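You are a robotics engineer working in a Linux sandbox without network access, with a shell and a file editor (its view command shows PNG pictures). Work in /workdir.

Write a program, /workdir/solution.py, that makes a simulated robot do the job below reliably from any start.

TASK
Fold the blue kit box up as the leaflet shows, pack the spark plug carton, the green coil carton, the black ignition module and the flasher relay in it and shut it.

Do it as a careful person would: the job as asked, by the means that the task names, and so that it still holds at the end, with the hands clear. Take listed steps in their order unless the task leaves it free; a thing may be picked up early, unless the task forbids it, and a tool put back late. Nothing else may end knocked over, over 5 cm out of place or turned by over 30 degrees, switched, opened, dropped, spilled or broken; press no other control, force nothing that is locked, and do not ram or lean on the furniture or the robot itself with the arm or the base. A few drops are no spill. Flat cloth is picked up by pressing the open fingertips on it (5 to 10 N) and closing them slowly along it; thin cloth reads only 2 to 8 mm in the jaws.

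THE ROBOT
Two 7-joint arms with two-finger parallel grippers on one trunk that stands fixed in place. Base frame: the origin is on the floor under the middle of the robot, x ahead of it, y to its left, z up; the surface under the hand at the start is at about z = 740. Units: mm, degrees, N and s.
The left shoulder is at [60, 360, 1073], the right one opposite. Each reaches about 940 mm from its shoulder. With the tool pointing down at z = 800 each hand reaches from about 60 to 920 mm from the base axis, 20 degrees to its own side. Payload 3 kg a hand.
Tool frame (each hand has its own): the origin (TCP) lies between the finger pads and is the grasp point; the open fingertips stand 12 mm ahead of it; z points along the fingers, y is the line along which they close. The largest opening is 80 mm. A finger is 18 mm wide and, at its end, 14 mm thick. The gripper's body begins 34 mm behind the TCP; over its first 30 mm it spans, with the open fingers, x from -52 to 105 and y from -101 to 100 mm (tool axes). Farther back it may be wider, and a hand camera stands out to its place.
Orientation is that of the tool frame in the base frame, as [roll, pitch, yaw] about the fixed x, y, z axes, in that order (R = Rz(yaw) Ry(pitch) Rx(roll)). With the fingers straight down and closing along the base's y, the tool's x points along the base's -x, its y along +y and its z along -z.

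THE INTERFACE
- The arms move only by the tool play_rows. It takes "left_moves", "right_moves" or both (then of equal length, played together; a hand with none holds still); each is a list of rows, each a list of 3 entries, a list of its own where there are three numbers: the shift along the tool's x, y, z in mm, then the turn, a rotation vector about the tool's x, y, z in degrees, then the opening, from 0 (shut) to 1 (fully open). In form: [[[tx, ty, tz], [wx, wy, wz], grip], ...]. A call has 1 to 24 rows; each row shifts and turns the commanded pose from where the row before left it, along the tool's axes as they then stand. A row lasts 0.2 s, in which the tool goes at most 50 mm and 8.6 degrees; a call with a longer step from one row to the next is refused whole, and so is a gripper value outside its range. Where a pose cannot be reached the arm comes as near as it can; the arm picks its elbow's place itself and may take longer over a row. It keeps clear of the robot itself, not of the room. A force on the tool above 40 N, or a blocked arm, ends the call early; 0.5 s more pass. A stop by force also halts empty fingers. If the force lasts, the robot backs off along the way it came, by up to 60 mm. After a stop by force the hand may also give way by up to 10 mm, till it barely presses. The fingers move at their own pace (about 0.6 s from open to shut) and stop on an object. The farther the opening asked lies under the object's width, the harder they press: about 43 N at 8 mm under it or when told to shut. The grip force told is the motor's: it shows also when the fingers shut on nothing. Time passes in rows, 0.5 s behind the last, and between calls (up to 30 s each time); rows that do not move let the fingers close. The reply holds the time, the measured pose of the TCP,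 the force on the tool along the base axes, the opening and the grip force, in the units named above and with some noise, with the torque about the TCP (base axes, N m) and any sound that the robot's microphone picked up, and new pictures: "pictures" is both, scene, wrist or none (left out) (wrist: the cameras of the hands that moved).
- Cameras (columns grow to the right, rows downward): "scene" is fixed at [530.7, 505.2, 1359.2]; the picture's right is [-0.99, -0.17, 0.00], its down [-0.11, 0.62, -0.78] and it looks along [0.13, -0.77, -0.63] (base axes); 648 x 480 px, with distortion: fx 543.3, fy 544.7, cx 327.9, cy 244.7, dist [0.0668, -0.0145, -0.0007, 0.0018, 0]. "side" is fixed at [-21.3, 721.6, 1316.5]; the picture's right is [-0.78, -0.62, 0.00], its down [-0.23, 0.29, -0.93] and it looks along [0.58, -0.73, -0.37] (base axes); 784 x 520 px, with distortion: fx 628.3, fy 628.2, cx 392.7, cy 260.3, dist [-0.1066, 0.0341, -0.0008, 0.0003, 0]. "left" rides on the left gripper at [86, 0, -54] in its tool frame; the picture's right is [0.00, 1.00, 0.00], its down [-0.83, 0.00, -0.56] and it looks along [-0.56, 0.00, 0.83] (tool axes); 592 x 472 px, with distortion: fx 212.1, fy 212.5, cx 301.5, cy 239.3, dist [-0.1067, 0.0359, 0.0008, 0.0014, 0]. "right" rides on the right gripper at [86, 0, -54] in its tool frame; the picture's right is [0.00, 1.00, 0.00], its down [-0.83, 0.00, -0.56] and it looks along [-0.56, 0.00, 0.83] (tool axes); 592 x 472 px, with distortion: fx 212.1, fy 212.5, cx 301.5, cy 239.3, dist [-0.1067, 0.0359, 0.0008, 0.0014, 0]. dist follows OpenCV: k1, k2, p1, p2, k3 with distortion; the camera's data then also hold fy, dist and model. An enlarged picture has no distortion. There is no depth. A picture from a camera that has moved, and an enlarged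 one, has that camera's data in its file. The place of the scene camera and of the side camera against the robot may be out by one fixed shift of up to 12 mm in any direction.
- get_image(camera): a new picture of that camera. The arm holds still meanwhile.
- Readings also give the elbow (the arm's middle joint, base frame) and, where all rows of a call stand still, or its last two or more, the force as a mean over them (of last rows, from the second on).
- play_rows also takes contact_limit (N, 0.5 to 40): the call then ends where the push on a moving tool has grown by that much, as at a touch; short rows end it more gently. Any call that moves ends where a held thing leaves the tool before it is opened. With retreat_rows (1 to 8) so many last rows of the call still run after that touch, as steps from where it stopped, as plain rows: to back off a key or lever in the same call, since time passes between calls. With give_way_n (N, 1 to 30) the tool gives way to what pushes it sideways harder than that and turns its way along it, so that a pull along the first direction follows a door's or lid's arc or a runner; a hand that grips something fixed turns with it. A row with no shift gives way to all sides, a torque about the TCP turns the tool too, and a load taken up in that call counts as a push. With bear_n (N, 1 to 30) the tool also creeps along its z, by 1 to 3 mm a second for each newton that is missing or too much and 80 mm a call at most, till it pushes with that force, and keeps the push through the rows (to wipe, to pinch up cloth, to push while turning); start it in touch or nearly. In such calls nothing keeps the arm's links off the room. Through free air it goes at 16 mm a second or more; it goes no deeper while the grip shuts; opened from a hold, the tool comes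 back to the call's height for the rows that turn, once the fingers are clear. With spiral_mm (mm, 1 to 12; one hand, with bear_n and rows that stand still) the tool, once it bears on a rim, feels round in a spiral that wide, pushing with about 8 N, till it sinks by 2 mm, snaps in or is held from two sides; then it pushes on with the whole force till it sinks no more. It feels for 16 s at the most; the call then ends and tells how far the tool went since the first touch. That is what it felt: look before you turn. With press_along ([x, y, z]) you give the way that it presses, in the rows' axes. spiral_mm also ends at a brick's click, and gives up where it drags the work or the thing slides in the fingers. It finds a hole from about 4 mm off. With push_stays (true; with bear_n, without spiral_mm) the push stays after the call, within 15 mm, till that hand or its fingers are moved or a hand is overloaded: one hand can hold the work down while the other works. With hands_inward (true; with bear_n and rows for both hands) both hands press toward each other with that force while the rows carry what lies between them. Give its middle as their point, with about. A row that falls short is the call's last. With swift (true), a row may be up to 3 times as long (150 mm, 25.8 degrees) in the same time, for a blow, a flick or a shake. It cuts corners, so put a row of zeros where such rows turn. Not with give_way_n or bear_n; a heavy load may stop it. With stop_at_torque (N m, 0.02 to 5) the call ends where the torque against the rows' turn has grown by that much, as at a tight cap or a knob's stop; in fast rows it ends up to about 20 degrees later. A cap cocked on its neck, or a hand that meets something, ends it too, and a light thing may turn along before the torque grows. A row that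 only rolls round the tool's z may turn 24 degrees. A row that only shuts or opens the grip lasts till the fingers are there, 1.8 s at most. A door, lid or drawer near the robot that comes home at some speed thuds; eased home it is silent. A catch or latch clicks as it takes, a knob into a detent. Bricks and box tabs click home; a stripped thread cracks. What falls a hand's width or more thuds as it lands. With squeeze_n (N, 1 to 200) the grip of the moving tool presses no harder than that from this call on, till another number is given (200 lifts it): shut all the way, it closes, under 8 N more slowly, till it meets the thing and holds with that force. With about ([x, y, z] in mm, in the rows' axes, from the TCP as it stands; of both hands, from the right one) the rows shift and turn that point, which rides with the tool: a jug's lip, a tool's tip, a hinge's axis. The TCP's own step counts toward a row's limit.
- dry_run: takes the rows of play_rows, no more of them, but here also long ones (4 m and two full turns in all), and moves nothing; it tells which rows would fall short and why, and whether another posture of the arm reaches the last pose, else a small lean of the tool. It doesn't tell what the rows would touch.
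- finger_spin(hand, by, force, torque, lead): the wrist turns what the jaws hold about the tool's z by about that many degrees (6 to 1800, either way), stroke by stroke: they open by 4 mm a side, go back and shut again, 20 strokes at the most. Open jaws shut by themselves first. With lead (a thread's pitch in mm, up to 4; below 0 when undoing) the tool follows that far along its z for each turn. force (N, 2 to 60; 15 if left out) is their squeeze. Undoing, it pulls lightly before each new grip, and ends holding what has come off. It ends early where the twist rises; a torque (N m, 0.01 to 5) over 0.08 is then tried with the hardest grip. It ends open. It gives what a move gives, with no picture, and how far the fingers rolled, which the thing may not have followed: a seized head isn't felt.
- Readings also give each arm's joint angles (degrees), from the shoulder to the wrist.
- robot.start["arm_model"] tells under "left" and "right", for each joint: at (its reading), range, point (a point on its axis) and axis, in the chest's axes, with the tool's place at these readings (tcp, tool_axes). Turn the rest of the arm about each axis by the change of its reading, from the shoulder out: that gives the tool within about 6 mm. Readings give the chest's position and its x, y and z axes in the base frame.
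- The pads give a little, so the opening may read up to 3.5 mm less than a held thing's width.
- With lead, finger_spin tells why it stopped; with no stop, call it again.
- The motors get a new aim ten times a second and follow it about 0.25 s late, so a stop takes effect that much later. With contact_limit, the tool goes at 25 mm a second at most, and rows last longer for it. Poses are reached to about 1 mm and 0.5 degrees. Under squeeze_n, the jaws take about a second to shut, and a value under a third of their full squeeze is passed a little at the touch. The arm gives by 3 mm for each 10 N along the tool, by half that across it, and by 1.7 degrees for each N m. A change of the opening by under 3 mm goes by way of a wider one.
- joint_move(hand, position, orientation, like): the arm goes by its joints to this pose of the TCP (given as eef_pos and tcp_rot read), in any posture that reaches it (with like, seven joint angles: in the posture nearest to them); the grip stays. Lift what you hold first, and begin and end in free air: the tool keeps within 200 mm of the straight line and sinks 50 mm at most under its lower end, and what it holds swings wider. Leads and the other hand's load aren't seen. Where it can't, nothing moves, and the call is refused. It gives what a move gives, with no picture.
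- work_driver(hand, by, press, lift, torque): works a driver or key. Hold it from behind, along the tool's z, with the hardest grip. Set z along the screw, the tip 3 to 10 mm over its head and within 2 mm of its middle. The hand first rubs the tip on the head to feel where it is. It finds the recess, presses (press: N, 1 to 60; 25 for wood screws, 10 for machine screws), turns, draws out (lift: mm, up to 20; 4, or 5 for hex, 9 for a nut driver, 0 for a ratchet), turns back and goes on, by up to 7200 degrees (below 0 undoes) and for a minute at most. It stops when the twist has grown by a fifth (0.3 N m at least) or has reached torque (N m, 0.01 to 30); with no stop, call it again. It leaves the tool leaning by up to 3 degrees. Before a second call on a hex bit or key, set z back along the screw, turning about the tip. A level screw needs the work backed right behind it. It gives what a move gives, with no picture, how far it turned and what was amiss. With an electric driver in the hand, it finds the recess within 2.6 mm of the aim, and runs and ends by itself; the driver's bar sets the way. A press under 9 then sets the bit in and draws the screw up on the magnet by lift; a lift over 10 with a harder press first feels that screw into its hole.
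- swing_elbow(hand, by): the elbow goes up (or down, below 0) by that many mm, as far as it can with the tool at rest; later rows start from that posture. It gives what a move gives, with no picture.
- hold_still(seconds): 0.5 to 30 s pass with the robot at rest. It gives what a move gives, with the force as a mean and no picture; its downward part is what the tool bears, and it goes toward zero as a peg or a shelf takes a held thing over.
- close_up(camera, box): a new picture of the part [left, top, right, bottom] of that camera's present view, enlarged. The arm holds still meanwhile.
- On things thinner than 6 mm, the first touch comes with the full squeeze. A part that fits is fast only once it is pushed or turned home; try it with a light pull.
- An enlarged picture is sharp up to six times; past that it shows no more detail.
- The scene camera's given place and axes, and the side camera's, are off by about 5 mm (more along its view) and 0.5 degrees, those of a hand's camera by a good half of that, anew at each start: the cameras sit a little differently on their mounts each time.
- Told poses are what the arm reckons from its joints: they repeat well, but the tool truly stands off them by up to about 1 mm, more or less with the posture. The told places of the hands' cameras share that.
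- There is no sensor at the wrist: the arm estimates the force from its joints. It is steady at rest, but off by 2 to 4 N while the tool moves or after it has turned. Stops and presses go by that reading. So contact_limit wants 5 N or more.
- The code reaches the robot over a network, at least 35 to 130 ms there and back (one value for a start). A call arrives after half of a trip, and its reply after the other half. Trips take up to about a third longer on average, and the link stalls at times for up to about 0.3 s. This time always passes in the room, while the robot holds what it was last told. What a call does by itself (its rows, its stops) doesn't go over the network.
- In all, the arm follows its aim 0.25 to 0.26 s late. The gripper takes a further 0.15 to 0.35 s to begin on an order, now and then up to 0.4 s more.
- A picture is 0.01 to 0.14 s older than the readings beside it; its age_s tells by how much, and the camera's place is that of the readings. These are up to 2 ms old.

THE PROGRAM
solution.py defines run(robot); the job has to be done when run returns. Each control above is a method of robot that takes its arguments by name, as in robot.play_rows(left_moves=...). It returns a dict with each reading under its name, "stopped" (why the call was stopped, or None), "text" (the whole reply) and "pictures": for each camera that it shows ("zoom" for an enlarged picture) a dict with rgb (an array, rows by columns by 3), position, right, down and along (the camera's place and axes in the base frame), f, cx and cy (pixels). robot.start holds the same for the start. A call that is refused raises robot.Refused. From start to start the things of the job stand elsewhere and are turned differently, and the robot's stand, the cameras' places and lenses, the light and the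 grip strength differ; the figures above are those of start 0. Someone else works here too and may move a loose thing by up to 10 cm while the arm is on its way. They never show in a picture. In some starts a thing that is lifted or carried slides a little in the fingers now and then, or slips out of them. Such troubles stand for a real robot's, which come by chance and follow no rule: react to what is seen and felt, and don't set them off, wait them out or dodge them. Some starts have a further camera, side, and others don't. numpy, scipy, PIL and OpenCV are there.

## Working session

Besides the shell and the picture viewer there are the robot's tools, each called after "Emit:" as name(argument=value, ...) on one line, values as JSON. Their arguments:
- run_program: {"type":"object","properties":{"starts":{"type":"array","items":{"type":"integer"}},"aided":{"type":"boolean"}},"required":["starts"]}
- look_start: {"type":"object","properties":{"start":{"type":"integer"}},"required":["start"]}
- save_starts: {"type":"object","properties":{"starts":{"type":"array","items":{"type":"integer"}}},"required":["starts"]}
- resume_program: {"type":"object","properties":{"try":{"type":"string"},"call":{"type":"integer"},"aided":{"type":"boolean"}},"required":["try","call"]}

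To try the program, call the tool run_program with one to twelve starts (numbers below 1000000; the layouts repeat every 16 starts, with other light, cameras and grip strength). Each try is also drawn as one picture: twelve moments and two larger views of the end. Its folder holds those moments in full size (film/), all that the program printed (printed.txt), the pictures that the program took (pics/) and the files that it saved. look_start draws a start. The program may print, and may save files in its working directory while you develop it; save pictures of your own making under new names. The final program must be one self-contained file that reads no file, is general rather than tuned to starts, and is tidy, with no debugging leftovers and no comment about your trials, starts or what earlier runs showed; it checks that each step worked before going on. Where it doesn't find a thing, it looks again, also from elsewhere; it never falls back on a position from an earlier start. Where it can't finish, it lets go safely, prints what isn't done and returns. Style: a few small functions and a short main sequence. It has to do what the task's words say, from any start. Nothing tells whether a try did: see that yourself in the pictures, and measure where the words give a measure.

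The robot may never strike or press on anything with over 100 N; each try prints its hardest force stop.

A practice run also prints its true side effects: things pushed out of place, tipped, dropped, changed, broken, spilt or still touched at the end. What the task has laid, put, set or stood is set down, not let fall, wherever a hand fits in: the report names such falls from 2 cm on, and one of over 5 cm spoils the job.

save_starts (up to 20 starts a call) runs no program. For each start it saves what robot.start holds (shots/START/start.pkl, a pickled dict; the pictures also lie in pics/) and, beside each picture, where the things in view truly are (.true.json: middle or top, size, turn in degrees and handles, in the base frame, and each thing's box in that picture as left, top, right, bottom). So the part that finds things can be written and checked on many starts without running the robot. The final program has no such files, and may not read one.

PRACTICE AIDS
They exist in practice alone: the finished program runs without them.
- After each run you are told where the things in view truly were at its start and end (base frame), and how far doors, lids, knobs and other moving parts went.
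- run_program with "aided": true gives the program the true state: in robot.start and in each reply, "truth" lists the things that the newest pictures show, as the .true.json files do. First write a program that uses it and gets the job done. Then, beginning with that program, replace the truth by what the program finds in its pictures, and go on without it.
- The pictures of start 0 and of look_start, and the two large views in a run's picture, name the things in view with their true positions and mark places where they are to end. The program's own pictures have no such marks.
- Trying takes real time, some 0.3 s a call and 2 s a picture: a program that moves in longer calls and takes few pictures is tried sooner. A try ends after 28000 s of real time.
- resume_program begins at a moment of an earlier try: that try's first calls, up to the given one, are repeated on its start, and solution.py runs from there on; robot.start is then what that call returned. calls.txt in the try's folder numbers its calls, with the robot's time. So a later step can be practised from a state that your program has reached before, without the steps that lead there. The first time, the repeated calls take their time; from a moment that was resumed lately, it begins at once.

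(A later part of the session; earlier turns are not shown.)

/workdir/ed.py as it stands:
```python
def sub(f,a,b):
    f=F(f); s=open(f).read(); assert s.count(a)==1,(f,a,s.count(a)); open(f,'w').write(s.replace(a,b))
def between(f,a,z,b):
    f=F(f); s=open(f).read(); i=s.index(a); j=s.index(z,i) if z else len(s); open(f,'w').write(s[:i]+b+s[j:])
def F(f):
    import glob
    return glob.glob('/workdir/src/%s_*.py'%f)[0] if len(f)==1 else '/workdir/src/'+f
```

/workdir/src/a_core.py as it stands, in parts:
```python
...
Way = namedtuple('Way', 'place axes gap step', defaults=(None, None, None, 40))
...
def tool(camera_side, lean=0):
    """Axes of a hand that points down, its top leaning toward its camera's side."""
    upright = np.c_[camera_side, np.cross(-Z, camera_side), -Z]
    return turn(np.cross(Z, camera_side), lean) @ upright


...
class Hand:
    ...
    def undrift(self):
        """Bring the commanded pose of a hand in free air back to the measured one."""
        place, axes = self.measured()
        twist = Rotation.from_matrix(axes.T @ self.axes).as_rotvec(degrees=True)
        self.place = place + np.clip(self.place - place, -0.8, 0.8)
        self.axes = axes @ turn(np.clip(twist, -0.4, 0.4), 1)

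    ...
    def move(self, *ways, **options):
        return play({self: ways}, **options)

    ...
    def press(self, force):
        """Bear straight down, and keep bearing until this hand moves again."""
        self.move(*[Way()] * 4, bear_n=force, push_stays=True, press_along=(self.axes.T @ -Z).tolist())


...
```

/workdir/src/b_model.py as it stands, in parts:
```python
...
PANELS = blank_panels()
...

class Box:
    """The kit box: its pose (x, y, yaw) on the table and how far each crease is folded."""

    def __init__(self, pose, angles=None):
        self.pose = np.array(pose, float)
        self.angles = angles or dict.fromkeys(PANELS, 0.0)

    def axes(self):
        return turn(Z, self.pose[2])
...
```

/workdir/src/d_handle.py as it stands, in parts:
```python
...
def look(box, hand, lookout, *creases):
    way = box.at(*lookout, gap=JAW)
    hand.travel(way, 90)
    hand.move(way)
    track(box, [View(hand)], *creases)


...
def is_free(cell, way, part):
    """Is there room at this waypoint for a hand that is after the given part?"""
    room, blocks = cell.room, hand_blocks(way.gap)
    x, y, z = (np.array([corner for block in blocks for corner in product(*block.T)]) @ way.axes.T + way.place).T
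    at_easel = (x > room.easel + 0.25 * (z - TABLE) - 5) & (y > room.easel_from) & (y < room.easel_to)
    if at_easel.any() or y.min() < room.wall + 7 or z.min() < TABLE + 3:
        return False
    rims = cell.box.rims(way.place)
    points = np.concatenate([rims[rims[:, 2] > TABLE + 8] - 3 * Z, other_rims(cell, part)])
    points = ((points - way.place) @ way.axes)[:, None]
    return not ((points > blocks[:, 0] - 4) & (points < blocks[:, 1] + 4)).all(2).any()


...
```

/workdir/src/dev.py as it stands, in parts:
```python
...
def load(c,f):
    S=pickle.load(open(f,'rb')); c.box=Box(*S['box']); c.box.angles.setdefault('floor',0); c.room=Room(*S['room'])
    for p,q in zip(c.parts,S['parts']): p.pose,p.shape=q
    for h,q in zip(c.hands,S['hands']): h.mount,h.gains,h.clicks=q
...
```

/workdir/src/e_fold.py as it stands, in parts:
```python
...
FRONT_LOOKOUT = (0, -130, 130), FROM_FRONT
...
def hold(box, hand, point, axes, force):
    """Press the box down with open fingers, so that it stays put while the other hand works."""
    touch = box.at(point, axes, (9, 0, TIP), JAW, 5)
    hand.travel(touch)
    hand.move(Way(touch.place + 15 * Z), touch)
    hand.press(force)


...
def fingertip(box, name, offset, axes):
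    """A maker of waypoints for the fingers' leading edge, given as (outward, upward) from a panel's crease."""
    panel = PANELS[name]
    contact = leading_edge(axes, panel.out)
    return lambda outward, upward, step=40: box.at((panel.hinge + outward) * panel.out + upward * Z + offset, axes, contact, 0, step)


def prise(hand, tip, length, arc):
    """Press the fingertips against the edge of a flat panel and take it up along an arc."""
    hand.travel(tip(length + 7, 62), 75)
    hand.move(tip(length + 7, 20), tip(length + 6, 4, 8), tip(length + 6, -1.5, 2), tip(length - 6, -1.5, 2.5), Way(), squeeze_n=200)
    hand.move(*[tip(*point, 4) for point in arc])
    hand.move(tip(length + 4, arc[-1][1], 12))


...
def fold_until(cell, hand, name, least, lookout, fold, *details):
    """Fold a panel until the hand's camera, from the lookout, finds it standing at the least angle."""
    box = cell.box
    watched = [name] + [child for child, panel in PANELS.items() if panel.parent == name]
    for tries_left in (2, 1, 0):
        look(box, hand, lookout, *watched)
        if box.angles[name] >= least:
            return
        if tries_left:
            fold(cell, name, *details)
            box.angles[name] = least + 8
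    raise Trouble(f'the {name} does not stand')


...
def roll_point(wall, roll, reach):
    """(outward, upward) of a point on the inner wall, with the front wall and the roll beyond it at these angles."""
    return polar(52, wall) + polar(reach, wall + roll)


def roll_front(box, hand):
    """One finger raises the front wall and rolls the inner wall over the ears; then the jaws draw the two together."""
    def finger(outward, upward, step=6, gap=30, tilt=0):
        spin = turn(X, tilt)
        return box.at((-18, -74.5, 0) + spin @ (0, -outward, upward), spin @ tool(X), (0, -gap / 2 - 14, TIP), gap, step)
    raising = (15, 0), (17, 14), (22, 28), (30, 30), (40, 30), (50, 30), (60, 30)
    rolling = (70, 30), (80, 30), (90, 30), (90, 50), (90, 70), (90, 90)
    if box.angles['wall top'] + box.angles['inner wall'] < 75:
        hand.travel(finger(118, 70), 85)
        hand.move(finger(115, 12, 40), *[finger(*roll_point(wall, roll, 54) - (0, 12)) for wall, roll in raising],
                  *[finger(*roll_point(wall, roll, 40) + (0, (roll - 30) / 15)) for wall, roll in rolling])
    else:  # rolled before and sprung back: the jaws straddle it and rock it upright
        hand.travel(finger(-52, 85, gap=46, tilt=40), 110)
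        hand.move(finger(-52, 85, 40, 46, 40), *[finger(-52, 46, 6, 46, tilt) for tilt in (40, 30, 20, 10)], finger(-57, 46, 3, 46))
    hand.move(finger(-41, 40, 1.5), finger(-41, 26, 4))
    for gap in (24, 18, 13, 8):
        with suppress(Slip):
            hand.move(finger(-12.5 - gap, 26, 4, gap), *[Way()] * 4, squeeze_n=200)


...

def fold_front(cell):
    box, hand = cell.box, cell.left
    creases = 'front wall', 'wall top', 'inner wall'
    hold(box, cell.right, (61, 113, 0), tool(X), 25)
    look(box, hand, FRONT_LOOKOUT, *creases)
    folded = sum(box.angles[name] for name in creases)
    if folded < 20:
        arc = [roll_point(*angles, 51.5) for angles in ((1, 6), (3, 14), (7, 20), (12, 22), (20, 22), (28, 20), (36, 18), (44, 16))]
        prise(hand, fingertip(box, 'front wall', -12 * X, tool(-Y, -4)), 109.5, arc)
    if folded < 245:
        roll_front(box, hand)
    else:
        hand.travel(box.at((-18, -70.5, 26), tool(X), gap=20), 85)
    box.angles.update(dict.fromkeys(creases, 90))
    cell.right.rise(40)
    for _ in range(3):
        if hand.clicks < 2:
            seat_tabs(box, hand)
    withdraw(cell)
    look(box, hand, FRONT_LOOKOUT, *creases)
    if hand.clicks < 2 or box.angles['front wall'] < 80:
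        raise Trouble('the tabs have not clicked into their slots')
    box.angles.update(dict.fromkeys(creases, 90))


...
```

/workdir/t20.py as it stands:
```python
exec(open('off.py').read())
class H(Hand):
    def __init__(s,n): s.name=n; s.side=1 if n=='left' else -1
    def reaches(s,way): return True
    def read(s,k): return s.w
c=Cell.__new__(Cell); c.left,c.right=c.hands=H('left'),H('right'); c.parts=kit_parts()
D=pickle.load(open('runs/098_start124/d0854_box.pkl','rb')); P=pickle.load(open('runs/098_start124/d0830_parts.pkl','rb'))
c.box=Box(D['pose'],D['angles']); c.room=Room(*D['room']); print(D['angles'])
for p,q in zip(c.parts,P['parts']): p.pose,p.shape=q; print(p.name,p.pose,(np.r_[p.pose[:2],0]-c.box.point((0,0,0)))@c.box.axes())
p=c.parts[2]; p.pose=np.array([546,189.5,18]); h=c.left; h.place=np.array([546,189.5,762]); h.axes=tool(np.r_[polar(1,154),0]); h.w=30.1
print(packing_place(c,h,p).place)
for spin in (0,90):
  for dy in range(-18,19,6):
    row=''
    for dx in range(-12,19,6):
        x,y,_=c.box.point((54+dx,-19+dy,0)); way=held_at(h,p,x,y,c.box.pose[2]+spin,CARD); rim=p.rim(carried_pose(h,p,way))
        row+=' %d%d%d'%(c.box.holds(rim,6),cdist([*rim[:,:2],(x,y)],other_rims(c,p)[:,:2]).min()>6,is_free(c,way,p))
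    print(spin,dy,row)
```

```bash
cd /workdir && cat > e1.py <<'E'
from ed import *
sub('d',"blocks[:, 0] - 4) & (points < blocks[:, 1] + 4)","blocks[:, 0] - 3) & (points < blocks[:, 1] + 3)")
sub('b',"else 2)","else 1)")
sub('e',"""slots')
    box.angles.update(dict.fromkeys(creases, 90))""","""slots')
    box.angles.update(dict.fromkeys([*creases, 'near front ear', 'far front ear'], 90))""")
E
python3 e1.py; python3 t20.py | tail -15 | head -8; ./lf 098_start124 'STEP 4' 40 170 | awk '/STEP 5/{exit}1'
```

```text
[540.66 -98.52 763.5 ]
0 -18  110 110 110 110 010 010
0 -12  110 110 110 110 010 010
0 -6  110 110 110 110 010 010
0 0  110 110 111 111 011 010
0 6  111 111 111 111 011 010
0 12  111 111 111 111 011 010
0 18  110 110 110 110 011 010
STEP 4 fold_front #287 t=435 real 372
 #300 t=449 box lr [593.6 -103. 184.1] err [-1.4 -1. 0.1] NBE=-27/-26 FBE=-15
 #315 t=471 box l [594.3 -102. 184. ] err [-1.7 0. 0. ] NBE=-27/-26 FBE=-15
 #319 t=479 ['stopped in row 13 (left hand):  40 N '] l [594.3 90. 752.9] F[-1.2 2.6 -2.3] w0.0
 TROUBLE #319 passed its limit at 40 N [('fold_front', 1084), ('prise', 946), ('move', 155), ('play', 191)]
 #334 t=496 box lr [593.7 -102.9 184.5] err [-1.3 -0.9 0.5] NBE=-27/-26 FBE=-15
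 #349 t=516 box l [594.6 -101.2 184.3] err [-1.4 0.8 0.3] IW=5/0 NBE=-27/-26 FBE=-15
 #405 t=601 ['stopped in row 2 (left hand):  40 N '] l [607.5 -29.8 754.4] F[0.4 -1. 1.7] w0.0
 TROUBLE #405 passed its limit at 40 N [('fold_front', 1093), ('seat_tabs', 1073), ('move', 155), ('play', 191)]
 #416 t=613 box lr [594.6 -101.2 184.3] err [-1.4 -7.2 0.3]/0/2/-1 NBE=-27/-26 FBE=-15
 #419 t=629 box lr [594.6 -101.2 184.3] err [-1.4 -7.2 0.3]/0/2/-1 NBE=-27 FBE=-15/-15
 #425 t=648 box lr [595.4 -95.1 183.8] err [-0.6 -1.1 -0.2] FW=5/0 WT=35/2 IW=5/-1 NBE=-26 FBE=-16/-15
 #443 t=694 box l [595.2 -90.8 184. ] err [-1.8 3.2 0. ] WT=5/2 NBE=-26/-26 FBE=-16
 #516 t=800 box l [595.5 -91.1 183.9] err [-1.5 -0.1 -0.1] WT=0/3 NBE=-26/-26 FBE=-16
 TROUBLE #516 the tabs have not clicked into their slots [('fold_front', 1097)]
 #527 t=812 box lr [597. -91.7 183.9] err [0. -0.7 -0.1] WT=0/3 NBE=-26/-26 FBE=-16
 #546 t=839 box lr [587.6 -110.2 180.7] err [-1.4 -1.2 0.7] WT=0/3 NBE=-26/-26 FBE=-16/-15
 #562 t=862 box l [588.6 -107.8 180.7] err [-1.4 1.2 0.7] WT=0/3 NBE=-26/-26 FBE=-16
 #593 t=925 None ['heard: click, click'] l [607.2 -39.1 759.9] F[-3.5 3.4 19.5] w6.5
 #612 t=948 box l [591.1 -112.4 181.2] err [-1.9 -1.4 0.2] IW=40/91 NBE=-26/-26 FBE=-16
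```

```bash
cd /workdir && cat > x3.py <<'E'
def exp(c):
    load(c,'/workdir/runs/098_start124/state4.pkl'); box,hand=c.box,c.left; L=108.5
    g=globals(); P=print; g['print']=lambda *a:0
    box.pose=tp(c,('left',)); R={}
    for k in range(7):
      for lean,z,ov in product((-4,-12),(-1.5,-3),(3,5,7.5)):
        tip=fingertip(box,'front wall',-12*X,tool(-Y,lean)); r=R.setdefault((lean,z,ov),[])
        hand.move(tip(L+7,30)); hand.undrift()
        try:
            hand.move(tip(L+7,20),tip(L+7,4,8),tip(L+7,z,2),tip(L-ov,z,2.5),Way(),squeeze_n=200); F=hand.read('ft_force')
            hand.move(*[tip(*roll_point(*a,56.5-ov),4) for a in ((1,6),(2,9))])
            tp(c,('left',)); a=sum(SPY.T[n]['now'] for n in ('front wall','wall top','inner wall'))
            r.append('%s%.0f,%.0f'%('' if a>4 else 'X',F[1],F[2]))
            hand.move(tip(L+7,12,12))
        except Trouble as e:
            r.append('STOP'); hand.move(tip(L+7,12,12))
            with suppress(Trouble): c.right.press(25)
        box.pose=tp(c,('left',))
      P(k,box.pose)
    for k,r in R.items(): P(k,*r)
E
./mx x3.py
```

```text
(no output)
```

Emit:
resume_program(try="098_start124", call=352, aided=true)

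```text
start 124: the program ran to its end; ended at 1087 s after 489 calls; force stops 17, the hardest at 40 N; side effects: kit box is still touched; kit box back is still touched; kit box lid is still touched; picture: runs/099_start124/film.png
truly, at the start (base frame, mm): blue kit box middle [693.0, -53.0, 741.0], turned -177.0 degrees; spark plug carton middle [773.0, -409.0, 752.0], turned 55.0 degrees; blue kit box inside top [693.0, -54.0, 742.0], turned -177.0 degrees; green coil carton middle [681.0, -592.0, 762.0], turned -145.0 degrees; black ignition module middle [713.0, 221.0, 751.0], turned -13.0 degrees; flasher relay middle [553.0, 165.0, 760.0], turned 101.0 degrees; blue kit box inner wall middle [685.0, 104.0, 741.0], turned to -0.0 degrees (shut 90.0, open 0.0); blue kit box right lid wing middle [600.0, -259.0, 741.0], turned to 0.0 degrees (shut 90.0, open 0.0); blue kit box wall top middle [686.0, 76.0, 741.0], turned to -0.0 degrees (shut 90.0, open 0.0); blue kit box right back ear middle [586.0, -158.0, 741.0], turned to 0.0 degrees (shut 90.0, open 0.0); blue kit box front wall middle [688.0, 48.0, 741.0], turned to -0.0 degrees (shut 90.0, open 0.0); blue kit box right front ear middle [576.0, 43.0, 741.0], turned to -0.0 degrees (shut 90.0, open 0.0); blue kit box left front ear middle [799.0, 54.0, 741.0], turned to -0.0 degrees (shut 90.0, open 0.0); blue kit box lid middle [702.0, -250.0, 741.0], turned to 0.0 degrees (shut 90.0, open 0.0); blue kit box right side middle [581.0, -58.0, 741.0], turned to -0.0 degrees (shut 90.0, open 0.0); blue kit box lid flap middle [706.0, -343.0, 741.0], turned to 0.0 degrees (shut 90.0, open 0.0)
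truly, at the end (base frame, mm): blue kit box middle [616.0, -109.0, 741.0], turned -179.0 degrees; spark plug carton middle [787.0, -521.0, 752.0], turned 1.0 degrees; blue kit box inside top [616.0, -110.0, 742.0], turned -179.0 degrees; green coil carton middle [681.0, -592.0, 762.0], turned -145.0 degrees; black ignition module middle [713.0, 221.0, 751.0], turned -13.0 degrees; flasher relay middle [547.0, 190.0, 760.0], turned 137.0 degrees; blue kit box inner wall middle [614.0, 48.0, 742.0], turned to 0.3 degrees (shut 90.0, open 0.0); blue kit box back wall middle [617.0, -210.0, 741.0], turned to 0.1 degrees (shut 90.0, open 0.0); blue kit box right back ear middle [518.0, -208.0, 766.0], turned to -26.0 degrees (shut 90.0, open 0.0); blue kit box wall top middle [614.0, 20.0, 742.0], turned to 0.2 degrees (shut 90.0, open 0.0); blue kit box lid middle [618.0, -307.0, 741.0], turned to -0.0 degrees (shut 90.0, open 0.0); blue kit box front wall middle [615.0, -8.0, 741.0], turned to 0.6 degrees (shut 90.0, open 0.0); blue kit box right lid wing middle [516.0, -312.0, 741.0], turned to 0.4 degrees (shut 90.0, open 0.0); blue kit box right side middle [529.0, -110.0, 767.0], turned to 88.3 degrees (shut 90.0, open 0.0); blue kit box left front ear middle [672.0, -35.0, 767.0], turned to 88.3 degrees (shut 90.0, open 0.0); blue kit box right front ear middle [557.0, -36.0, 768.0], turned to 87.0 degrees (shut 90.0, open 0.0)
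truly, parts that move: blue kit box inner wall turns from 90 (shut) to 0 (open) degrees: -0 at the start, -0 to 8 on the way, 0.3 at the end; blue kit box right lid wing turns from 90 (shut) to 0 (open) degrees: 0 at the start, 0 to 0.4 on the way, 0.4 at the end; blue kit box wall top turns from 90 (shut) to 0 (open) degrees: -0 at the start, -0.5 to 8 on the way, 0.2 at the end; blue kit box right back ear turns from 90 (shut) to 0 (open) degrees: 0 at the start, -50.6 to 0.1 on the way, -26 at the end; blue kit box front wall turns from 90 (shut) to 0 (open) degrees: -0 at the start, -0.1 to 4.8 on the way, 0.6 at the end; blue kit box right front ear turns from 90 (shut) to 0 (open) degrees: -0 at the start, -50.7 to 153.7 on the way, 87 at the end; blue kit box left front ear turns from 90 (shut) to 0 (open) degrees: -0 at the start, -32 to 153.8 on the way, 88.3 at the end; blue kit box lid turns from 90 (shut) to 0 (open) degrees: 0 at the start, 0 to 2.6 on the way, -0 at the end
```

```bash
cd /workdir && cat runs/099*/log.txt | cut -c1-220
```

```text
0 [ 600. -104.  183.]
1 [ 603. -104.  183.]
2 [ 606. -105.  182.]
3 [ 608. -106.  182.]
4 [ 610. -106.  182.]
5 [ 614. -108.  181.]
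6 [ 616. -109.  181.]
(-4, -1.5, 3) 6,1 10,3 10,4 10,4 7,2 8,1 8,-0
(-4, -1.5, 5) 12,1 14,4 12,4 11,3 9,3 10,-0 10,2
(-4, -1.5, 7.5) 19,3 STOP 13,4 16,2 STOP 18,2 16,5
(-4, -3, 3) STOP STOP STOP 8,2 STOP STOP 10,5
(-4, -3, 5) STOP 14,6 12,6 11,6 STOP 10,4 STOP
(-4, -3, 7.5) STOP STOP STOP 18,7 STOP 16,8 STOP
(-12, -1.5, 3) 8,5 9,3 10,4 6,1 9,4 8,3 8,4
(-12, -1.5, 5) 13,6 12,6 11,4 11,3 12,4 12,4 13,4
(-12, -1.5, 7.5) 15,6 19,8 16,6 17,5 18,6 16,5 18,4
(-12, -3, 3) 10,5 10,6 10,6 9,5 9,6 9,6 12,6
(-12, -3, 5) 11,8 14,8 11,8 13,5 STOP 11,4 10,5
(-12, -3, 7.5) 18,9 20,9 16,9 17,9 18,6 18,10 18,8
```

```bash
cd /workdir; sed -n '/^35[1-6] /p' runs/098_start124/arms.txt | sed -E 's/ +/ /g' | cut -c1-60; cat > e1.py <<'E'
from ed import *
sub('e',"""    box = cell.box
    watched = [name] + [child for child, panel in PANELS.items() if panel.parent == name]
    for tries_left in (2, 1, 0):
        look(box, hand, lookout, *watched)
""","""    box = cell.box
    for tries_left in (2, 1, 0):
        look(box, hand, lookout, *branch(name))
""")
sub('b',"""class Box:""","""def branch(name):
    \"\"\"A panel and all that hang on it.\"\"\"
    return [name, *[beyond for child, panel in PANELS.items() if panel.parent == name for beyond in branch(child)]]


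class Box:""")
between('e','def fold_front(cell):',"        roll_front(box, hand)","""def fold_front(cell):
    box, hand, creases = cell.box, cell.left, branch('front wall')
    hold(box, cell.right, (61, 113, 0), tool(X), 25)
    fold_until(cell, hand, 'front wall', 10, FRONT_LOOKOUT, lift_front)
    if sum(box.angles[name] for name in creases) < 245:
""")
sub('e',"def roll_front(","""def lift_front(cell, name):
    arc = [roll_point(*angles, 51) for angles in ((1, 6), (3, 14), (7, 20), (12, 22), (20, 22), (28, 20), (36, 18), (44, 16))]
    prise(cell.left, fingertip(cell.box, name, -12 * X, tool(-Y, -12)), 108.5, arc)


def roll_front(""")
E
python3 e1.py; python3 fake.py 2>&1 | tail -1; ./mk 0 99 "" 4
```

```text
351 109 knob/plate door 216 j [591 98 815] [ 320 370 1269] [
352 111 knob/plate door 216 j [591 98 815] [ 326 385 1260] [
353 122 knob/hand door 216 p [592 88 752] [ 352 372 1219] [-
354 80 knob/plate door 216 p [594 56 823] [ 334 365 1249] [-
355 73 knob/plate door 216 p [595 45 833] [ 333 359 1251] [-
356 105 knob/plate door 216 p [591 94 834] [ 320 384 1268] [
378 [ 590. -110.  180.] []
```

Emit:
run_program(starts=[124,127,128,130,131,137], aided=true)

```text
start 124: the program ran to its end; ended at 1249 s after 804 calls; force stops 0; side effects: none; picture: runs/100_start124/film.png
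truly, at the start (base frame, mm): blue kit box middle [693.0, -53.0, 741.0], turned -177.0 degrees; spark plug carton middle [773.0, -409.0, 752.0], turned 55.0 degrees; blue kit box inside top [693.0, -54.0, 742.0], turned -177.0 degrees; green coil carton middle [681.0, -592.0, 762.0], turned -145.0 degrees; black ignition module middle [713.0, 221.0, 751.0], turned -13.0 degrees; flasher relay middle [553.0, 165.0, 760.0], turned 101.0 degrees; blue kit box inner wall middle [685.0, 104.0, 741.0], turned to -0.0 degrees (shut 90.0, open 0.0); blue kit box right lid wing middle [600.0, -259.0, 741.0], turned to 0.0 degrees (shut 90.0, open 0.0); blue kit box wall top middle [686.0, 76.0, 741.0], turned to -0.0 degrees (shut 90.0, open 0.0); blue kit box right back ear middle [586.0, -158.0, 741.0], turned to 0.0 degrees (shut 90.0, open 0.0); blue kit box front wall middle [688.0, 48.0, 741.0], turned to -0.0 degrees (shut 90.0, open 0.0); blue kit box right front ear middle [576.0, 43.0, 741.0], turned to -0.0 degrees (shut 90.0, open 0.0); blue kit box left front ear middle [799.0, 54.0, 741.0], turned to -0.0 degrees (shut 90.0, open 0.0); blue kit box lid middle [702.0, -250.0, 741.0], turned to 0.0 degrees (shut 90.0, open 0.0); blue kit box right side middle [581.0, -58.0, 741.0], turned to -0.0 degrees (shut 90.0, open 0.0); blue kit box lid flap middle [706.0, -343.0, 741.0], turned to 0.0 degrees (shut 90.0, open 0.0)
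truly, at the end (base frame, mm): blue kit box middle [608.0, -109.0, 741.0], turned -177.0 degrees; spark plug carton middle [600.0, -155.0, 754.0], turned 3.0 degrees; blue kit box inside top [608.0, -110.0, 742.0], turned -177.0 degrees; green coil carton middle [657.0, -103.0, 764.0], turned -88.0 degrees; black ignition module middle [603.0, -89.0, 753.0], turned -88.0 degrees; flasher relay middle [551.0, -93.0, 762.0], turned 176.0 degrees; blue kit box wall top middle [604.0, -36.0, 793.0], turned to 90.2 degrees (shut 90.0, open 0.0); blue kit box front wall middle [604.0, -34.0, 767.0], turned to 89.5 degrees (shut 90.0, open 0.0); blue kit box back wall middle [611.0, -184.0, 767.0], turned to 87.7 degrees (shut 90.0, open 0.0); blue kit box right back ear middle [553.0, -184.0, 767.0], turned to 89.5 degrees (shut 90.0, open 0.0); blue kit box inner wall middle [605.0, -39.0, 767.0], turned to 89.0 degrees (shut 90.0, open 0.0); blue kit box lid flap middle [605.0, -43.0, 769.0], turned to 86.8 degrees (shut 90.0, open 0.0); blue kit box right front ear middle [548.0, -39.0, 767.0], turned to 89.6 degrees (shut 90.0, open 0.0); blue kit box left front ear middle [661.0, -34.0, 767.0], turned to 89.6 degrees (shut 90.0, open 0.0); blue kit box left back ear middle [669.0, -178.0, 767.0], turned to 89.5 degrees (shut 90.0, open 0.0); blue kit box lid middle [608.0, -114.0, 792.0], turned to 93.1 degrees (shut 90.0, open 0.0)
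truly, parts that move: blue kit box inner wall turns from 90 (shut) to 0 (open) degrees: -0 at the start, -1.5 to 103.7 on the way, 89 at the end; blue kit box right lid wing turns from 90 (shut) to 0 (open) degrees: 0 at the start, 0 to 153.5 on the way, 91.4 at the end; blue kit box wall top turns from 90 (shut) to 0 (open) degrees: -0 at the start, -0.5 to 102.3 on the way, 90.2 at the end; blue kit box right back ear turns from 90 (shut) to 0 (open) degrees: 0 at the start, -46.1 to 151.2 on the way, 89.5 at the end; blue kit box front wall turns from 90 (shut) to 0 (open) degrees: -0 at the start, -0.1 to 90.5 on the way, 89.5 at the end; blue kit box right front ear turns from 90 (shut) to 0 (open) degrees: -0 at the start, -46.1 to 154.4 on the way, 89.6 at the end; blue kit box left front ear turns from 90 (shut) to 0 (open) degrees: -0 at the start, -31.6 to 154.6 on the way, 89.6 at the end; blue kit box lid turns from 90 (shut) to 0 (open) degrees: 0 at the start, -0.1 to 93.1 on the way, 93.1 at the end

start 127: the program ran to its end; ended at 1165 s after 743 calls; force stops 0; side effects: none; picture: runs/100_start127/film.png
truly, at the start (base frame, mm): blue kit box middle [672.0, -60.0, 741.0], turned 172.0 degrees; spark plug carton middle [647.0, -560.0, 752.0], turned 175.0 degrees; blue kit box inside top [672.0, -61.0, 742.0], turned 172.0 degrees; green coil carton middle [631.0, -442.0, 762.0], turned 40.0 degrees; black ignition module middle [586.0, 175.0, 751.0], turned -83.0 degrees; flasher relay middle [683.0, 185.0, 760.0], turned -2.0 degrees; blue kit box lid flap middle [633.0, -348.0, 741.0], turned to 0.0 degrees (shut 90.0, open 0.0); blue kit box right lid wing middle [543.0, -246.0, 741.0], turned to 0.0 degrees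 (shut 90.0, open 0.0); blue kit box lid middle [646.0, -256.0, 741.0], turned to 0.0 degrees (shut 90.0, open 0.0); blue kit box right front ear middle [575.0, 55.0, 741.0], turned to -0.0 degrees (shut 90.0, open 0.0); blue kit box right side middle [561.0, -45.0, 741.0], turned to -0.0 degrees (shut 90.0, open 0.0); blue kit box left lid wing middle [747.0, -273.0, 741.0], turned to 0.0 degrees (shut 90.0, open 0.0); blue kit box right back ear middle [548.0, -145.0, 741.0], turned to 0.0 degrees (shut 90.0, open 0.0); blue kit box front wall middle [685.0, 40.0, 741.0], turned to -0.0 degrees (shut 90.0, open 0.0); blue kit box back wall middle [659.0, -160.0, 741.0], turned to -0.0 degrees (shut 90.0, open 0.0); blue kit box wall top middle [689.0, 68.0, 741.0], turned to -0.0 degrees (shut 90.0, open 0.0)
truly, at the end (base frame, mm): blue kit box middle [596.0, -113.0, 741.0], turned 179.0 degrees; spark plug carton middle [588.0, -158.0, 754.0], turned 179.0 degrees; blue kit box inside top [596.0, -114.0, 742.0], turned 179.0 degrees; green coil carton middle [649.0, -108.0, 764.0], turned -91.0 degrees; black ignition module middle [594.0, -95.0, 753.0], turned -91.0 degrees; flasher relay middle [542.0, -94.0, 762.0], turned 25.0 degrees; blue kit box wall top middle [597.0, -40.0, 793.0], turned to 88.7 degrees (shut 90.0, open 0.0); blue kit box back wall middle [594.0, -188.0, 767.0], turned to 87.8 degrees (shut 90.0, open 0.0); blue kit box front wall middle [597.0, -38.0, 767.0], turned to 89.5 degrees (shut 90.0, open 0.0); blue kit box lid flap middle [597.0, -46.0, 771.0], turned to 87.8 degrees (shut 90.0, open 0.0); blue kit box right back ear middle [536.0, -183.0, 767.0], turned to 91.1 degrees (shut 90.0, open 0.0); blue kit box right front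 ear middle [540.0, -39.0, 767.0], turned to 89.6 degrees (shut 90.0, open 0.0); blue kit box inner wall middle [597.0, -43.0, 767.0], turned to 90.5 degrees (shut 90.0, open 0.0); blue kit box left back ear middle [653.0, -186.0, 767.0], turned to 89.5 degrees (shut 90.0, open 0.0); blue kit box left front ear middle [654.0, -41.0, 767.0], turned to 89.6 degrees (shut 90.0, open 0.0); blue kit box lid middle [596.0, -118.0, 793.0], turned to 92.0 degrees (shut 90.0, open 0.0)
truly, parts that move: blue kit box lid flap turns from 90 (shut) to 0 (open) degrees: 0 at the start, 0 to 107.5 on the way, 87.8 at the end; blue kit box right lid wing turns from 90 (shut) to 0 (open) degrees: 0 at the start, -0.7 to 150.2 on the way, 89.3 at the end; blue kit box lid turns from 90 (shut) to 0 (open) degrees: 0 at the start, -0.7 to 92 on the way, 92 at the end; blue kit box right front ear turns from 90 (shut) to 0 (open) degrees: -0 at the start, -30.1 to 154 on the way, 89.6 at the end; blue kit box right side turns from 90 (shut) to 0 (open) degrees: -0 at the start, -0 to 150.5 on the way, 89.2 at the end; blue kit box left lid wing turns from 90 (shut) to 0 (open) degrees: 0 at the start, 0 to 154.6 on the way, 92.3 at the end; blue kit box right back ear turns from 90 (shut) to 0 (open) degrees: 0 at the start, -30 to 154.2 on the way, 91.1 at the end; blue kit box front wall turns from 90 (shut) to 0 (open) degrees: -0 at the start, -0 to 90.5 on the way, 89.5 at the end

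start 128: the program ran to its end; ended at 1030 s after 654 calls; force stops 0; side effects: none; picture: runs/100_start128/film.png
truly, at the start (base frame, mm): blue kit box middle [702.0, -192.0, 741.0], turned 160.0 degrees; spark plug carton middle [597.0, -518.0, 753.0], turned 42.0 degrees; blue kit box inside top [702.0, -193.0, 742.0], turned 160.0 degrees; green coil carton middle [797.0, -541.0, 762.0], turned -87.0 degrees; black ignition module middle [570.0, 108.0, 751.0], turned 87.0 degrees; flasher relay middle [805.0, 75.0, 760.0], turned -27.0 degrees; blue kit box right lid wing middle [536.0, -346.0, 741.0], turned to 0.0 degrees (shut 90.0, open 0.0); blue kit box right back ear middle [563.0, -248.0, 741.0], turned to 0.0 degrees (shut 90.0, open 0.0); blue kit box right front ear middle [632.0, -58.0, 741.0], turned to -0.0 degrees (shut 90.0, open 0.0); blue kit box lid flap middle [602.0, -465.0, 741.0], turned to -0.0 degrees (shut 90.0, open 0.0); blue kit box lid middle [634.0, -378.0, 741.0], turned to -0.0 degrees (shut 90.0, open 0.0); blue kit box inner wall middle [756.0, -45.0, 741.0], turned to -0.0 degrees (shut 90.0, open 0.0); blue kit box wall top middle [746.0, -71.0, 741.0], turned to -0.0 degrees (shut 90.0, open 0.0); blue kit box front wall middle [737.0, -98.0, 741.0], turned to -0.0 degrees (shut 90.0, open 0.0); blue kit box right side middle [597.0, -154.0, 741.0], turned to -0.0 degrees (shut 90.0, open 0.0); blue kit box back wall middle [667.0, -287.0, 741.0], turned to -0.0 degrees (shut 90.0, open 0.0)
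truly, at the end (base frame, mm): blue kit box middle [602.0, -119.0, 741.0], turned 177.0 degrees; spark plug carton middle [577.0, -539.0, 752.0], turned 0.0 degrees; blue kit box inside top [602.0, -121.0, 742.0], turned 177.0 degrees; green coil carton middle [797.0, -541.0, 762.0], turned -87.0 degrees; black ignition module middle [664.0, 130.0, 751.0], turned 90.0 degrees; flasher relay middle [805.0, 75.0, 760.0], turned -27.0 degrees; blue kit box right back ear middle [503.0, -213.0, 767.0], turned to -14.9 degrees (shut 90.0, open 0.0); blue kit box back wall middle [596.0, -220.0, 741.0], turned to 0.0 degrees (shut 90.0, open 0.0); blue kit box lid middle [590.0, -317.0, 741.0], turned to -0.0 degrees (shut 90.0, open 0.0); blue kit box right lid wing middle [487.0, -314.0, 741.0], turned to 0.5 degrees (shut 90.0, open 0.0); blue kit box right side middle [516.0, -114.0, 767.0], turned to 90.0 degrees (shut 90.0, open 0.0); blue kit box left back ear middle [691.0, -223.0, 767.0], turned to -18.8 degrees (shut 90.0, open 0.0); blue kit box inner wall middle [611.0, 35.0, 760.0], turned to -0.3 degrees (shut 90.0, open 0.0); blue kit box left side middle [688.0, -124.0, 767.0], turned to 89.8 degrees (shut 90.0, open 0.0); blue kit box right front ear middle [550.0, -43.0, 767.0], turned to 88.4 degrees (shut 90.0, open 0.0); blue kit box wall top middle [610.0, 9.0, 751.0], turned to 8.3 degrees (shut 90.0, open 0.0)
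truly, parts that move: blue kit box right lid wing turns from 90 (shut) to 0 (open) degrees: 0 at the start, 0 to 0.5 on the way, 0.5 at the end; blue kit box right back ear turns from 90 (shut) to 0 (open) degrees: 0 at the start, -32.3 to 0.2 on the way, -14.9 at the end; blue kit box right front ear turns from 90 (shut) to 0 (open) degrees: -0 at the start, -32.4 to 153.9 on the way, 88.4 at the end; blue kit box lid flap turns from 90 (shut) to 0 (open) degrees: -0 at the start, -0 to 0.1 on the way, 0.1 at the end; blue kit box lid turns from 90 (shut) to 0 (open) degrees: -0 at the start, -0 to 0.5 on the way, -0 at the end; blue kit box inner wall turns from 90 (shut) to 0 (open) degrees: -0 at the start, -0.4 to 12.8 on the way, -0.3 at the end; blue kit box wall top turns from 90 (shut) to 0 (open) degrees: -0 at the start, -0.4 to 25 on the way, 8.3 at the end; blue kit box front wall turns from 90 (shut) to 0 (open) degrees: -0 at the start, -0.1 to 36.6 on the way, 10.6 at the end

start 130: the program ran to its end; ended at 1355 s after 870 calls; force stops 0; side effects: none; picture: runs/100_start130/film.png
truly, at the start (base frame, mm): blue kit box middle [708.0, -23.0, 741.0], turned -178.0 degrees; spark plug carton middle [529.0, -237.0, 752.0], turned -108.0 degrees; blue kit box inside top [708.0, -24.0, 742.0], turned -178.0 degrees; green coil carton middle [763.0, -467.0, 762.0], turned -178.0 degrees; black ignition module middle [833.0, 170.0, 751.0], turned 53.0 degrees; flasher relay middle [539.0, -114.0, 760.0], turned 10.0 degrees; blue kit box inner wall middle [703.0, 134.0, 741.0], turned to -0.0 degrees (shut 90.0, open 0.0); blue kit box wall top middle [704.0, 106.0, 741.0], turned to -0.0 degrees (shut 90.0, open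 0.0); blue kit box front wall middle [705.0, 78.0, 741.0], turned to -0.0 degrees (shut 90.0, open 0.0); blue kit box right front ear middle [593.0, 75.0, 741.0], turned to -0.0 degrees (shut 90.0, open 0.0); blue kit box right lid wing middle [612.0, -227.0, 741.0], turned to 0.0 degrees (shut 90.0, open 0.0); blue kit box left front ear middle [816.0, 82.0, 741.0], turned to -0.0 degrees (shut 90.0, open 0.0); blue kit box right back ear middle [599.0, -126.0, 741.0], turned to 0.0 degrees (shut 90.0, open 0.0); blue kit box right side middle [596.0, -26.0, 741.0], turned to -0.0 degrees (shut 90.0, open 0.0); blue kit box lid middle [714.0, -220.0, 741.0], turned to 0.0 degrees (shut 90.0, open 0.0); blue kit box lid flap middle [717.0, -313.0, 741.0], turned to 0.0 degrees (shut 90.0, open 0.0)
truly, at the end (base frame, mm): blue kit box middle [592.0, -110.0, 741.0], turned 180.0 degrees; spark plug carton middle [583.0, -154.0, 754.0], turned 180.0 degrees; blue kit box inside top [592.0, -111.0, 742.0], turned 180.0 degrees; green coil carton middle [644.0, -106.0, 764.0], turned 90.0 degrees; black ignition module middle [589.0, -90.0, 753.0], turned -90.0 degrees; flasher relay middle [539.0, -90.0, 762.0], turned 72.0 degrees; blue kit box wall top middle [593.0, -37.0, 793.0], turned to 89.6 degrees (shut 90.0, open 0.0); blue kit box back wall middle [592.0, -185.0, 767.0], turned to 87.7 degrees (shut 90.0, open 0.0); blue kit box front wall middle [593.0, -35.0, 767.0], turned to 89.5 degrees (shut 90.0, open 0.0); blue kit box inner wall middle [593.0, -40.0, 767.0], turned to 89.6 degrees (shut 90.0, open 0.0); blue kit box lid flap middle [593.0, -44.0, 771.0], turned to 87.4 degrees (shut 90.0, open 0.0); blue kit box right back ear middle [534.0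, -182.0, 767.0], turned to 90.0 degrees (shut 90.0, open 0.0); blue kit box right front ear middle [536.0, -37.0, 767.0], turned to 89.6 degrees (shut 90.0, open 0.0); blue kit box left back ear middle [651.0, -182.0, 767.0], turned to 89.9 degrees (shut 90.0, open 0.0); blue kit box left front ear middle [650.0, -38.0, 767.0], turned to 89.6 degrees (shut 90.0, open 0.0); blue kit box lid middle [592.0, -115.0, 793.0], turned to 92.5 degrees (shut 90.0, open 0.0)
truly, parts that move: blue kit box inner wall turns from 90 (shut) to 0 (open) degrees: -0 at the start, -0.4 to 103.4 on the way, 89.6 at the end; blue kit box wall top turns from 90 (shut) to 0 (open) degrees: -0 at the start, -0.5 to 102.6 on the way, 89.6 at the end; blue kit box front wall turns from 90 (shut) to 0 (open) degrees: -0 at the start, -0 to 90.5 on the way, 89.5 at the end; blue kit box right front ear turns from 90 (shut) to 0 (open) degrees: -0 at the start, -42.5 to 154.3 on the way, 89.6 at the end; blue kit box right lid wing turns from 90 (shut) to 0 (open) degrees: 0 at the start, 0 to 152.6 on the way, 91 at the end; blue kit box left front ear turns from 90 (shut) to 0 (open) degrees: -0 at the start, -32.2 to 153.7 on the way, 89.6 at the end; blue kit box right back ear turns from 90 (shut) to 0 (open) degrees: 0 at the start, -42.4 to 152.8 on the way, 90 at the end; blue kit box right side turns from 90 (shut) to 0 (open) degrees: -0 at the start, -0.4 to 153.1 on the way, 90.3 at the end

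start 131: the program ran to its end; ended at 1231 s after 813 calls; force stops 1, the hardest at 40 N; side effects: none; picture: runs/100_start131/film.png
truly, at the start (base frame, mm): blue kit box middle [689.0, -125.0, 741.0], turned 161.0 degrees; spark plug carton middle [728.0, -516.0, 752.0], turned -90.0 degrees; blue kit box inside top [688.0, -126.0, 742.0], turned 161.0 degrees; green coil carton middle [733.0, -618.0, 762.0], turned 147.0 degrees; black ignition module middle [548.0, 129.0, 751.0], turned 132.0 degrees; flasher relay middle [689.0, 127.0, 760.0], turned -75.0 degrees; blue kit box right front ear middle [617.0, 8.0, 741.0], turned to -0.0 degrees (shut 90.0, open 0.0); blue kit box right lid wing middle [525.0, -281.0, 741.0], turned to 0.0 degrees (shut 90.0, open 0.0); blue kit box inner wall middle [741.0, 23.0, 741.0], turned to -0.0 degrees (shut 90.0, open 0.0); blue kit box wall top middle [732.0, -4.0, 741.0], turned to -0.0 degrees (shut 90.0, open 0.0); blue kit box lid flap middle [592.0, -399.0, 741.0], turned to 0.0 degrees (shut 90.0, open 0.0); blue kit box front wall middle [722.0, -30.0, 741.0], turned to -0.0 degrees (shut 90.0, open 0.0); blue kit box lid middle [623.0, -312.0, 741.0], turned to 0.0 degrees (shut 90.0, open 0.0); blue kit box right side middle [583.0, -88.0, 741.0], turned to -0.0 degrees (shut 90.0, open 0.0); blue kit box right back ear middle [550.0, -182.0, 741.0], turned to 0.0 degrees (shut 90.0, open 0.0); folded blue t-shirt middle [647.0, 451.0, 769.0], turned -89.0 degrees
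truly, at the end (base frame, mm): blue kit box middle [599.0, -113.0, 741.0], turned 179.0 degrees; spark plug carton middle [590.0, -157.0, 754.0], turned 180.0 degrees; blue kit box inside top [599.0, -114.0, 742.0], turned 179.0 degrees; green coil carton middle [650.0, -108.0, 764.0], turned -90.0 degrees; black ignition module middle [598.0, -96.0, 753.0], turned 89.0 degrees; flasher relay middle [546.0, -93.0, 762.0], turned -50.0 degrees; blue kit box wall top middle [600.0, -40.0, 793.0], turned to 89.6 degrees (shut 90.0, open 0.0); blue kit box back wall middle [599.0, -188.0, 767.0], turned to 87.7 degrees (shut 90.0, open 0.0); blue kit box front wall middle [600.0, -38.0, 767.0], turned to 89.5 degrees (shut 90.0, open 0.0); blue kit box right back ear middle [540.0, -184.0, 767.0], turned to 89.5 degrees (shut 90.0, open 0.0); blue kit box right front ear middle [543.0, -40.0, 767.0], turned to 89.6 degrees (shut 90.0, open 0.0); blue kit box inner wall middle [600.0, -43.0, 767.0], turned to 89.6 degrees (shut 90.0, open 0.0); blue kit box lid flap middle [600.0, -46.0, 769.0], turned to 86.9 degrees (shut 90.0, open 0.0); blue kit box left back ear middle [657.0, -186.0, 767.0], turned to 89.5 degrees (shut 90.0, open 0.0); folded blue t-shirt middle [647.0, 451.0, 769.0], turned -89.0 degrees; blue kit box left front ear middle [657.0, -41.0, 767.0], turned to 89.6 degrees (shut 90.0, open 0.0)
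truly, parts that move: blue kit box right front ear turns from 90 (shut) to 0 (open) degrees: -0 at the start, -49.5 to 153.9 on the way, 89.6 at the end; blue kit box right lid wing turns from 90 (shut) to 0 (open) degrees: 0 at the start, -0.2 to 153.2 on the way, 91.2 at the end; blue kit box inner wall turns from 90 (shut) to 0 (open) degrees: -0 at the start, -1.5 to 103.1 on the way, 89.6 at the end; blue kit box wall top turns from 90 (shut) to 0 (open) degrees: -0 at the start, -0.4 to 102.6 on the way, 89.6 at the end; blue kit box lid flap turns from 90 (shut) to 0 (open) degrees: 0 at the start, 0 to 105.5 on the way, 86.9 at the end; blue kit box front wall turns from 90 (shut) to 0 (open) degrees: -0 at the start, -0.1 to 90.5 on the way, 89.5 at the end; blue kit box lid turns from 90 (shut) to 0 (open) degrees: 0 at the start, -0.6 to 92.9 on the way, 92.9 at the end; blue kit box right side turns from 90 (shut) to 0 (open) degrees: -0 at the start, -0 to 154.8 on the way, 89.4 at the end

start 137: the program ran to its end; ended at 1167 s after 719 calls; force stops 0; side effects: none; picture: runs/100_start137/film.png
truly, at the start (base frame, mm): blue kit box middle [667.0, -218.0, 741.0], turned -6.0 degrees; spark plug carton middle [727.0, -511.0, 752.0], turned -112.0 degrees; blue kit box inside top [667.0, -217.0, 742.0], turned -6.0 degrees; green coil carton middle [570.0, -546.0, 762.0], turned -95.0 degrees; black ignition module middle [673.0, 182.0, 751.0], turned -128.0 degrees; flasher relay middle [547.0, 131.0, 760.0], turned -85.0 degrees; blue kit box left lid wing middle [584.0, -8.0, 741.0], turned to 0.0 degrees (shut 90.0, open 0.0); blue kit box lid middle [686.0, -22.0, 741.0], turned to 0.0 degrees (shut 90.0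, open 0.0); blue kit box left front ear middle [546.0, -308.0, 741.0], turned to -0.0 degrees (shut 90.0, open 0.0); blue kit box lid flap middle [695.0, 71.0, 741.0], turned to 0.0 degrees (shut 90.0, open 0.0); blue kit box left back ear middle [566.0, -108.0, 741.0], turned to 0.0 degrees (shut 90.0, open 0.0); blue kit box back wall middle [677.0, -118.0, 741.0], turned to -0.0 degrees (shut 90.0, open 0.0); blue kit box inner wall middle [652.0, -375.0, 741.0], turned to -0.0 degrees (shut 90.0, open 0.0); blue kit box wall top middle [654.0, -347.0, 741.0], turned to -0.0 degrees (shut 90.0, open 0.0); blue kit box right lid wing middle [789.0, -28.0, 741.0], turned to 0.0 degrees (shut 90.0, open 0.0); blue kit box front wall middle [657.0, -319.0, 741.0], turned to -0.0 degrees (shut 90.0, open 0.0)
truly, at the end (base frame, mm): blue kit box middle [596.0, -113.0, 741.0], turned -179.0 degrees; spark plug carton middle [590.0, -156.0, 754.0], turned -179.0 degrees; blue kit box inside top [596.0, -114.0, 742.0], turned -179.0 degrees; green coil carton middle [648.0, -108.0, 764.0], turned 1.0 degrees; black ignition module middle [594.0, -95.0, 753.0], turned 90.0 degrees; flasher relay middle [544.0, -94.0, 762.0], turned -47.0 degrees; blue kit box wall top middle [596.0, -40.0, 793.0], turned to 90.1 degrees (shut 90.0, open 0.0); blue kit box back wall middle [597.0, -188.0, 767.0], turned to 87.7 degrees (shut 90.0, open 0.0); blue kit box front wall middle [596.0, -38.0, 767.0], turned to 89.5 degrees (shut 90.0, open 0.0); blue kit box right back ear middle [539.0, -186.0, 767.0], turned to 89.5 degrees (shut 90.0, open 0.0); blue kit box inner wall middle [596.0, -43.0, 767.0], turned to 89.1 degrees (shut 90.0, open 0.0); blue kit box lid flap middle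 [596.0, -46.0, 769.0], turned to 86.9 degrees (shut 90.0, open 0.0); blue kit box right front ear middle [539.0, -41.0, 767.0], turned to 89.6 degrees (shut 90.0, open 0.0); blue kit box left back ear middle [656.0, -184.0, 767.0], turned to 89.5 degrees (shut 90.0, open 0.0); blue kit box left front ear middle [653.0, -40.0, 767.0], turned to 89.6 degrees (shut 90.0, open 0.0); blue kit box lid middle [596.0, -118.0, 792.0], turned to 92.9 degrees (shut 90.0, open 0.0)
truly, parts that move: blue kit box left lid wing turns from 90 (shut) to 0 (open) degrees: 0 at the start, 0 to 155.1 on the way, 92.6 at the end; blue kit box lid turns from 90 (shut) to 0 (open) degrees: 0 at the start, -0.4 to 92.9 on the way, 92.9 at the end; blue kit box left front ear turns from 90 (shut) to 0 (open) degrees: -0 at the start, -44.3 to 153.7 on the way, 89.6 at the end; blue kit box lid flap turns from 90 (shut) to 0 (open) degrees: 0 at the start, 0 to 105.5 on the way, 86.9 at the end; blue kit box left back ear turns from 90 (shut) to 0 (open) degrees: 0 at the start, -44.2 to 151.7 on the way, 89.5 at the end; blue kit box back wall turns from 90 (shut) to 0 (open) degrees: -0 at the start, -3 to 90.5 on the way, 87.7 at the end; blue kit box inner wall turns from 90 (shut) to 0 (open) degrees: -0 at the start, -0.3 to 106.1 on the way, 89.1 at the end; blue kit box wall top turns from 90 (shut) to 0 (open) degrees: -0 at the start, -0.4 to 102.6 on the way, 90.1 at the end
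```

```bash
cd /workdir; ./ls_; for d in runs/100_*; do ./lf ${d#runs/} 'STEP 4' 12 110 | awk '/STEP 5/{exit}1' | grep -E 'FW=[0-7]|CLOSE'; done
```

```text
== 100_start124 0:#0 1:#104 2:#176 3:#230 4:#288 5:#389 6:#433 7:#500 8:#532 9:#732 END #788 t=1227 real 1314 clicks 2 picks 9
  TROUBLE #591 the ignition module is not properly in the jaws [pack, relocate, g, pick]
BW=88 lid=93/93 flap=65/87 NWG=94/91 FWG=93 
== 100_start127 0:#0 1:#87 2:#160 3:#229 4:#285 5:#384 6:#429 7:#492 8:#525 9:#668 END #726 t=1143 real 1317 clicks 2 picks 6
BW=89 lid=92/92 flap=63/88 NWG=91/89 FWG=93 
== 100_start128 0:#0 1:#103 2:#175 3:#245 4:#303 clicks 0 picks 2
  TROUBLE #358 the front wall does not stand [fold_front, fold_until]
  TROUBLE #417 the front wall does not stand [fold_front, fold_until]
  TROUBLE #476 the front wall does not stand [fold_front, fold_until]
  TROUBLE #534 the front wall does not stand [fold_front, fold_until]
  TROUBLE #593 the front wall does not stand [fold_front, fold_until]
  TROUBLE #652 the front wall does not stand [fold_front, fold_until]

== 100_start130 0:#0 1:#137 2:#211 3:#265 4:#321 5:#463 6:#506 7:#570 8:#627 9:#795 END #853 t=1333 real 1500 clicks 2 picks 8
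  TROUBLE #374 the front wall does not stand [fold_front, fold_until]
BW=87 lid=93/92 flap=63/87 NWG=94/91 FWG=92 
== 100_start131 0:#0 1:#93 2:#165 3:#231 4:#290 5:#389 6:#434 7:#530 8:#565 9:#739 END #796 t=1211 real 1380 clicks 2 picks 7
  TROUBLE #491  right hand):  40 N [fold_wings_and_flap, fold_until, fold_up, prise]
BW=87 lid=93/93 flap=64/87 NWG=93/91 FWG=91 
== 100_start137 0:#0 1:#79 2:#152 3:#225 4:#285 5:#371 6:#414 7:#479 8:#513 9:#645 END #702 t=1143 real 1246 clicks 2 picks 6
  TROUBLE #24 the flasher relay is not properly in the jaws [slide_blank, clear_table, relocate, g]
BW=89 lid=92/93 flap=65/87 NWG=93/90 FWG=94 
 #343 t=522 box l [599.5 -105.2 182.4] err [-1.5 -0.2 0.4] FW=13/11 WT=2/7 NBE=-24/-23 FBE=-15
 #326 t=486 box l [591.2 -110.3 179. ] err [-0.8 2.7 0. ] FW=12/10 WT=0/6 IW=5/-0 NBE=-14/-14 FBE=-20
 #418 t=631 box l [604.3 -100.1 180.9] err [-0.7 3.9 -0.1] FW=10/13 WT=8/5 IW=8/-0 NBE=-21/-21 FBE=-16
 #330 t=493 box l [591.8 -108. 179.2] err [-1.2 3. 0.2] FW=5/2 WT=0/5 IW=5/-2 NBE=-27/-26 FBE=-16
 #344 t=517 box l [592.2 -108.9 179.1] err [-0.8 2.1 0.1] FW=14/12 WT=0/6 IW=5/-0 NBE=-27/-26 FBE=-16
 #326 t=509 box l [592.6 -110.6 180.7] err [0.6 0.4 0.7] FW=12/11 WT=0/6 NBE=-23/-22 FBE=-22
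```

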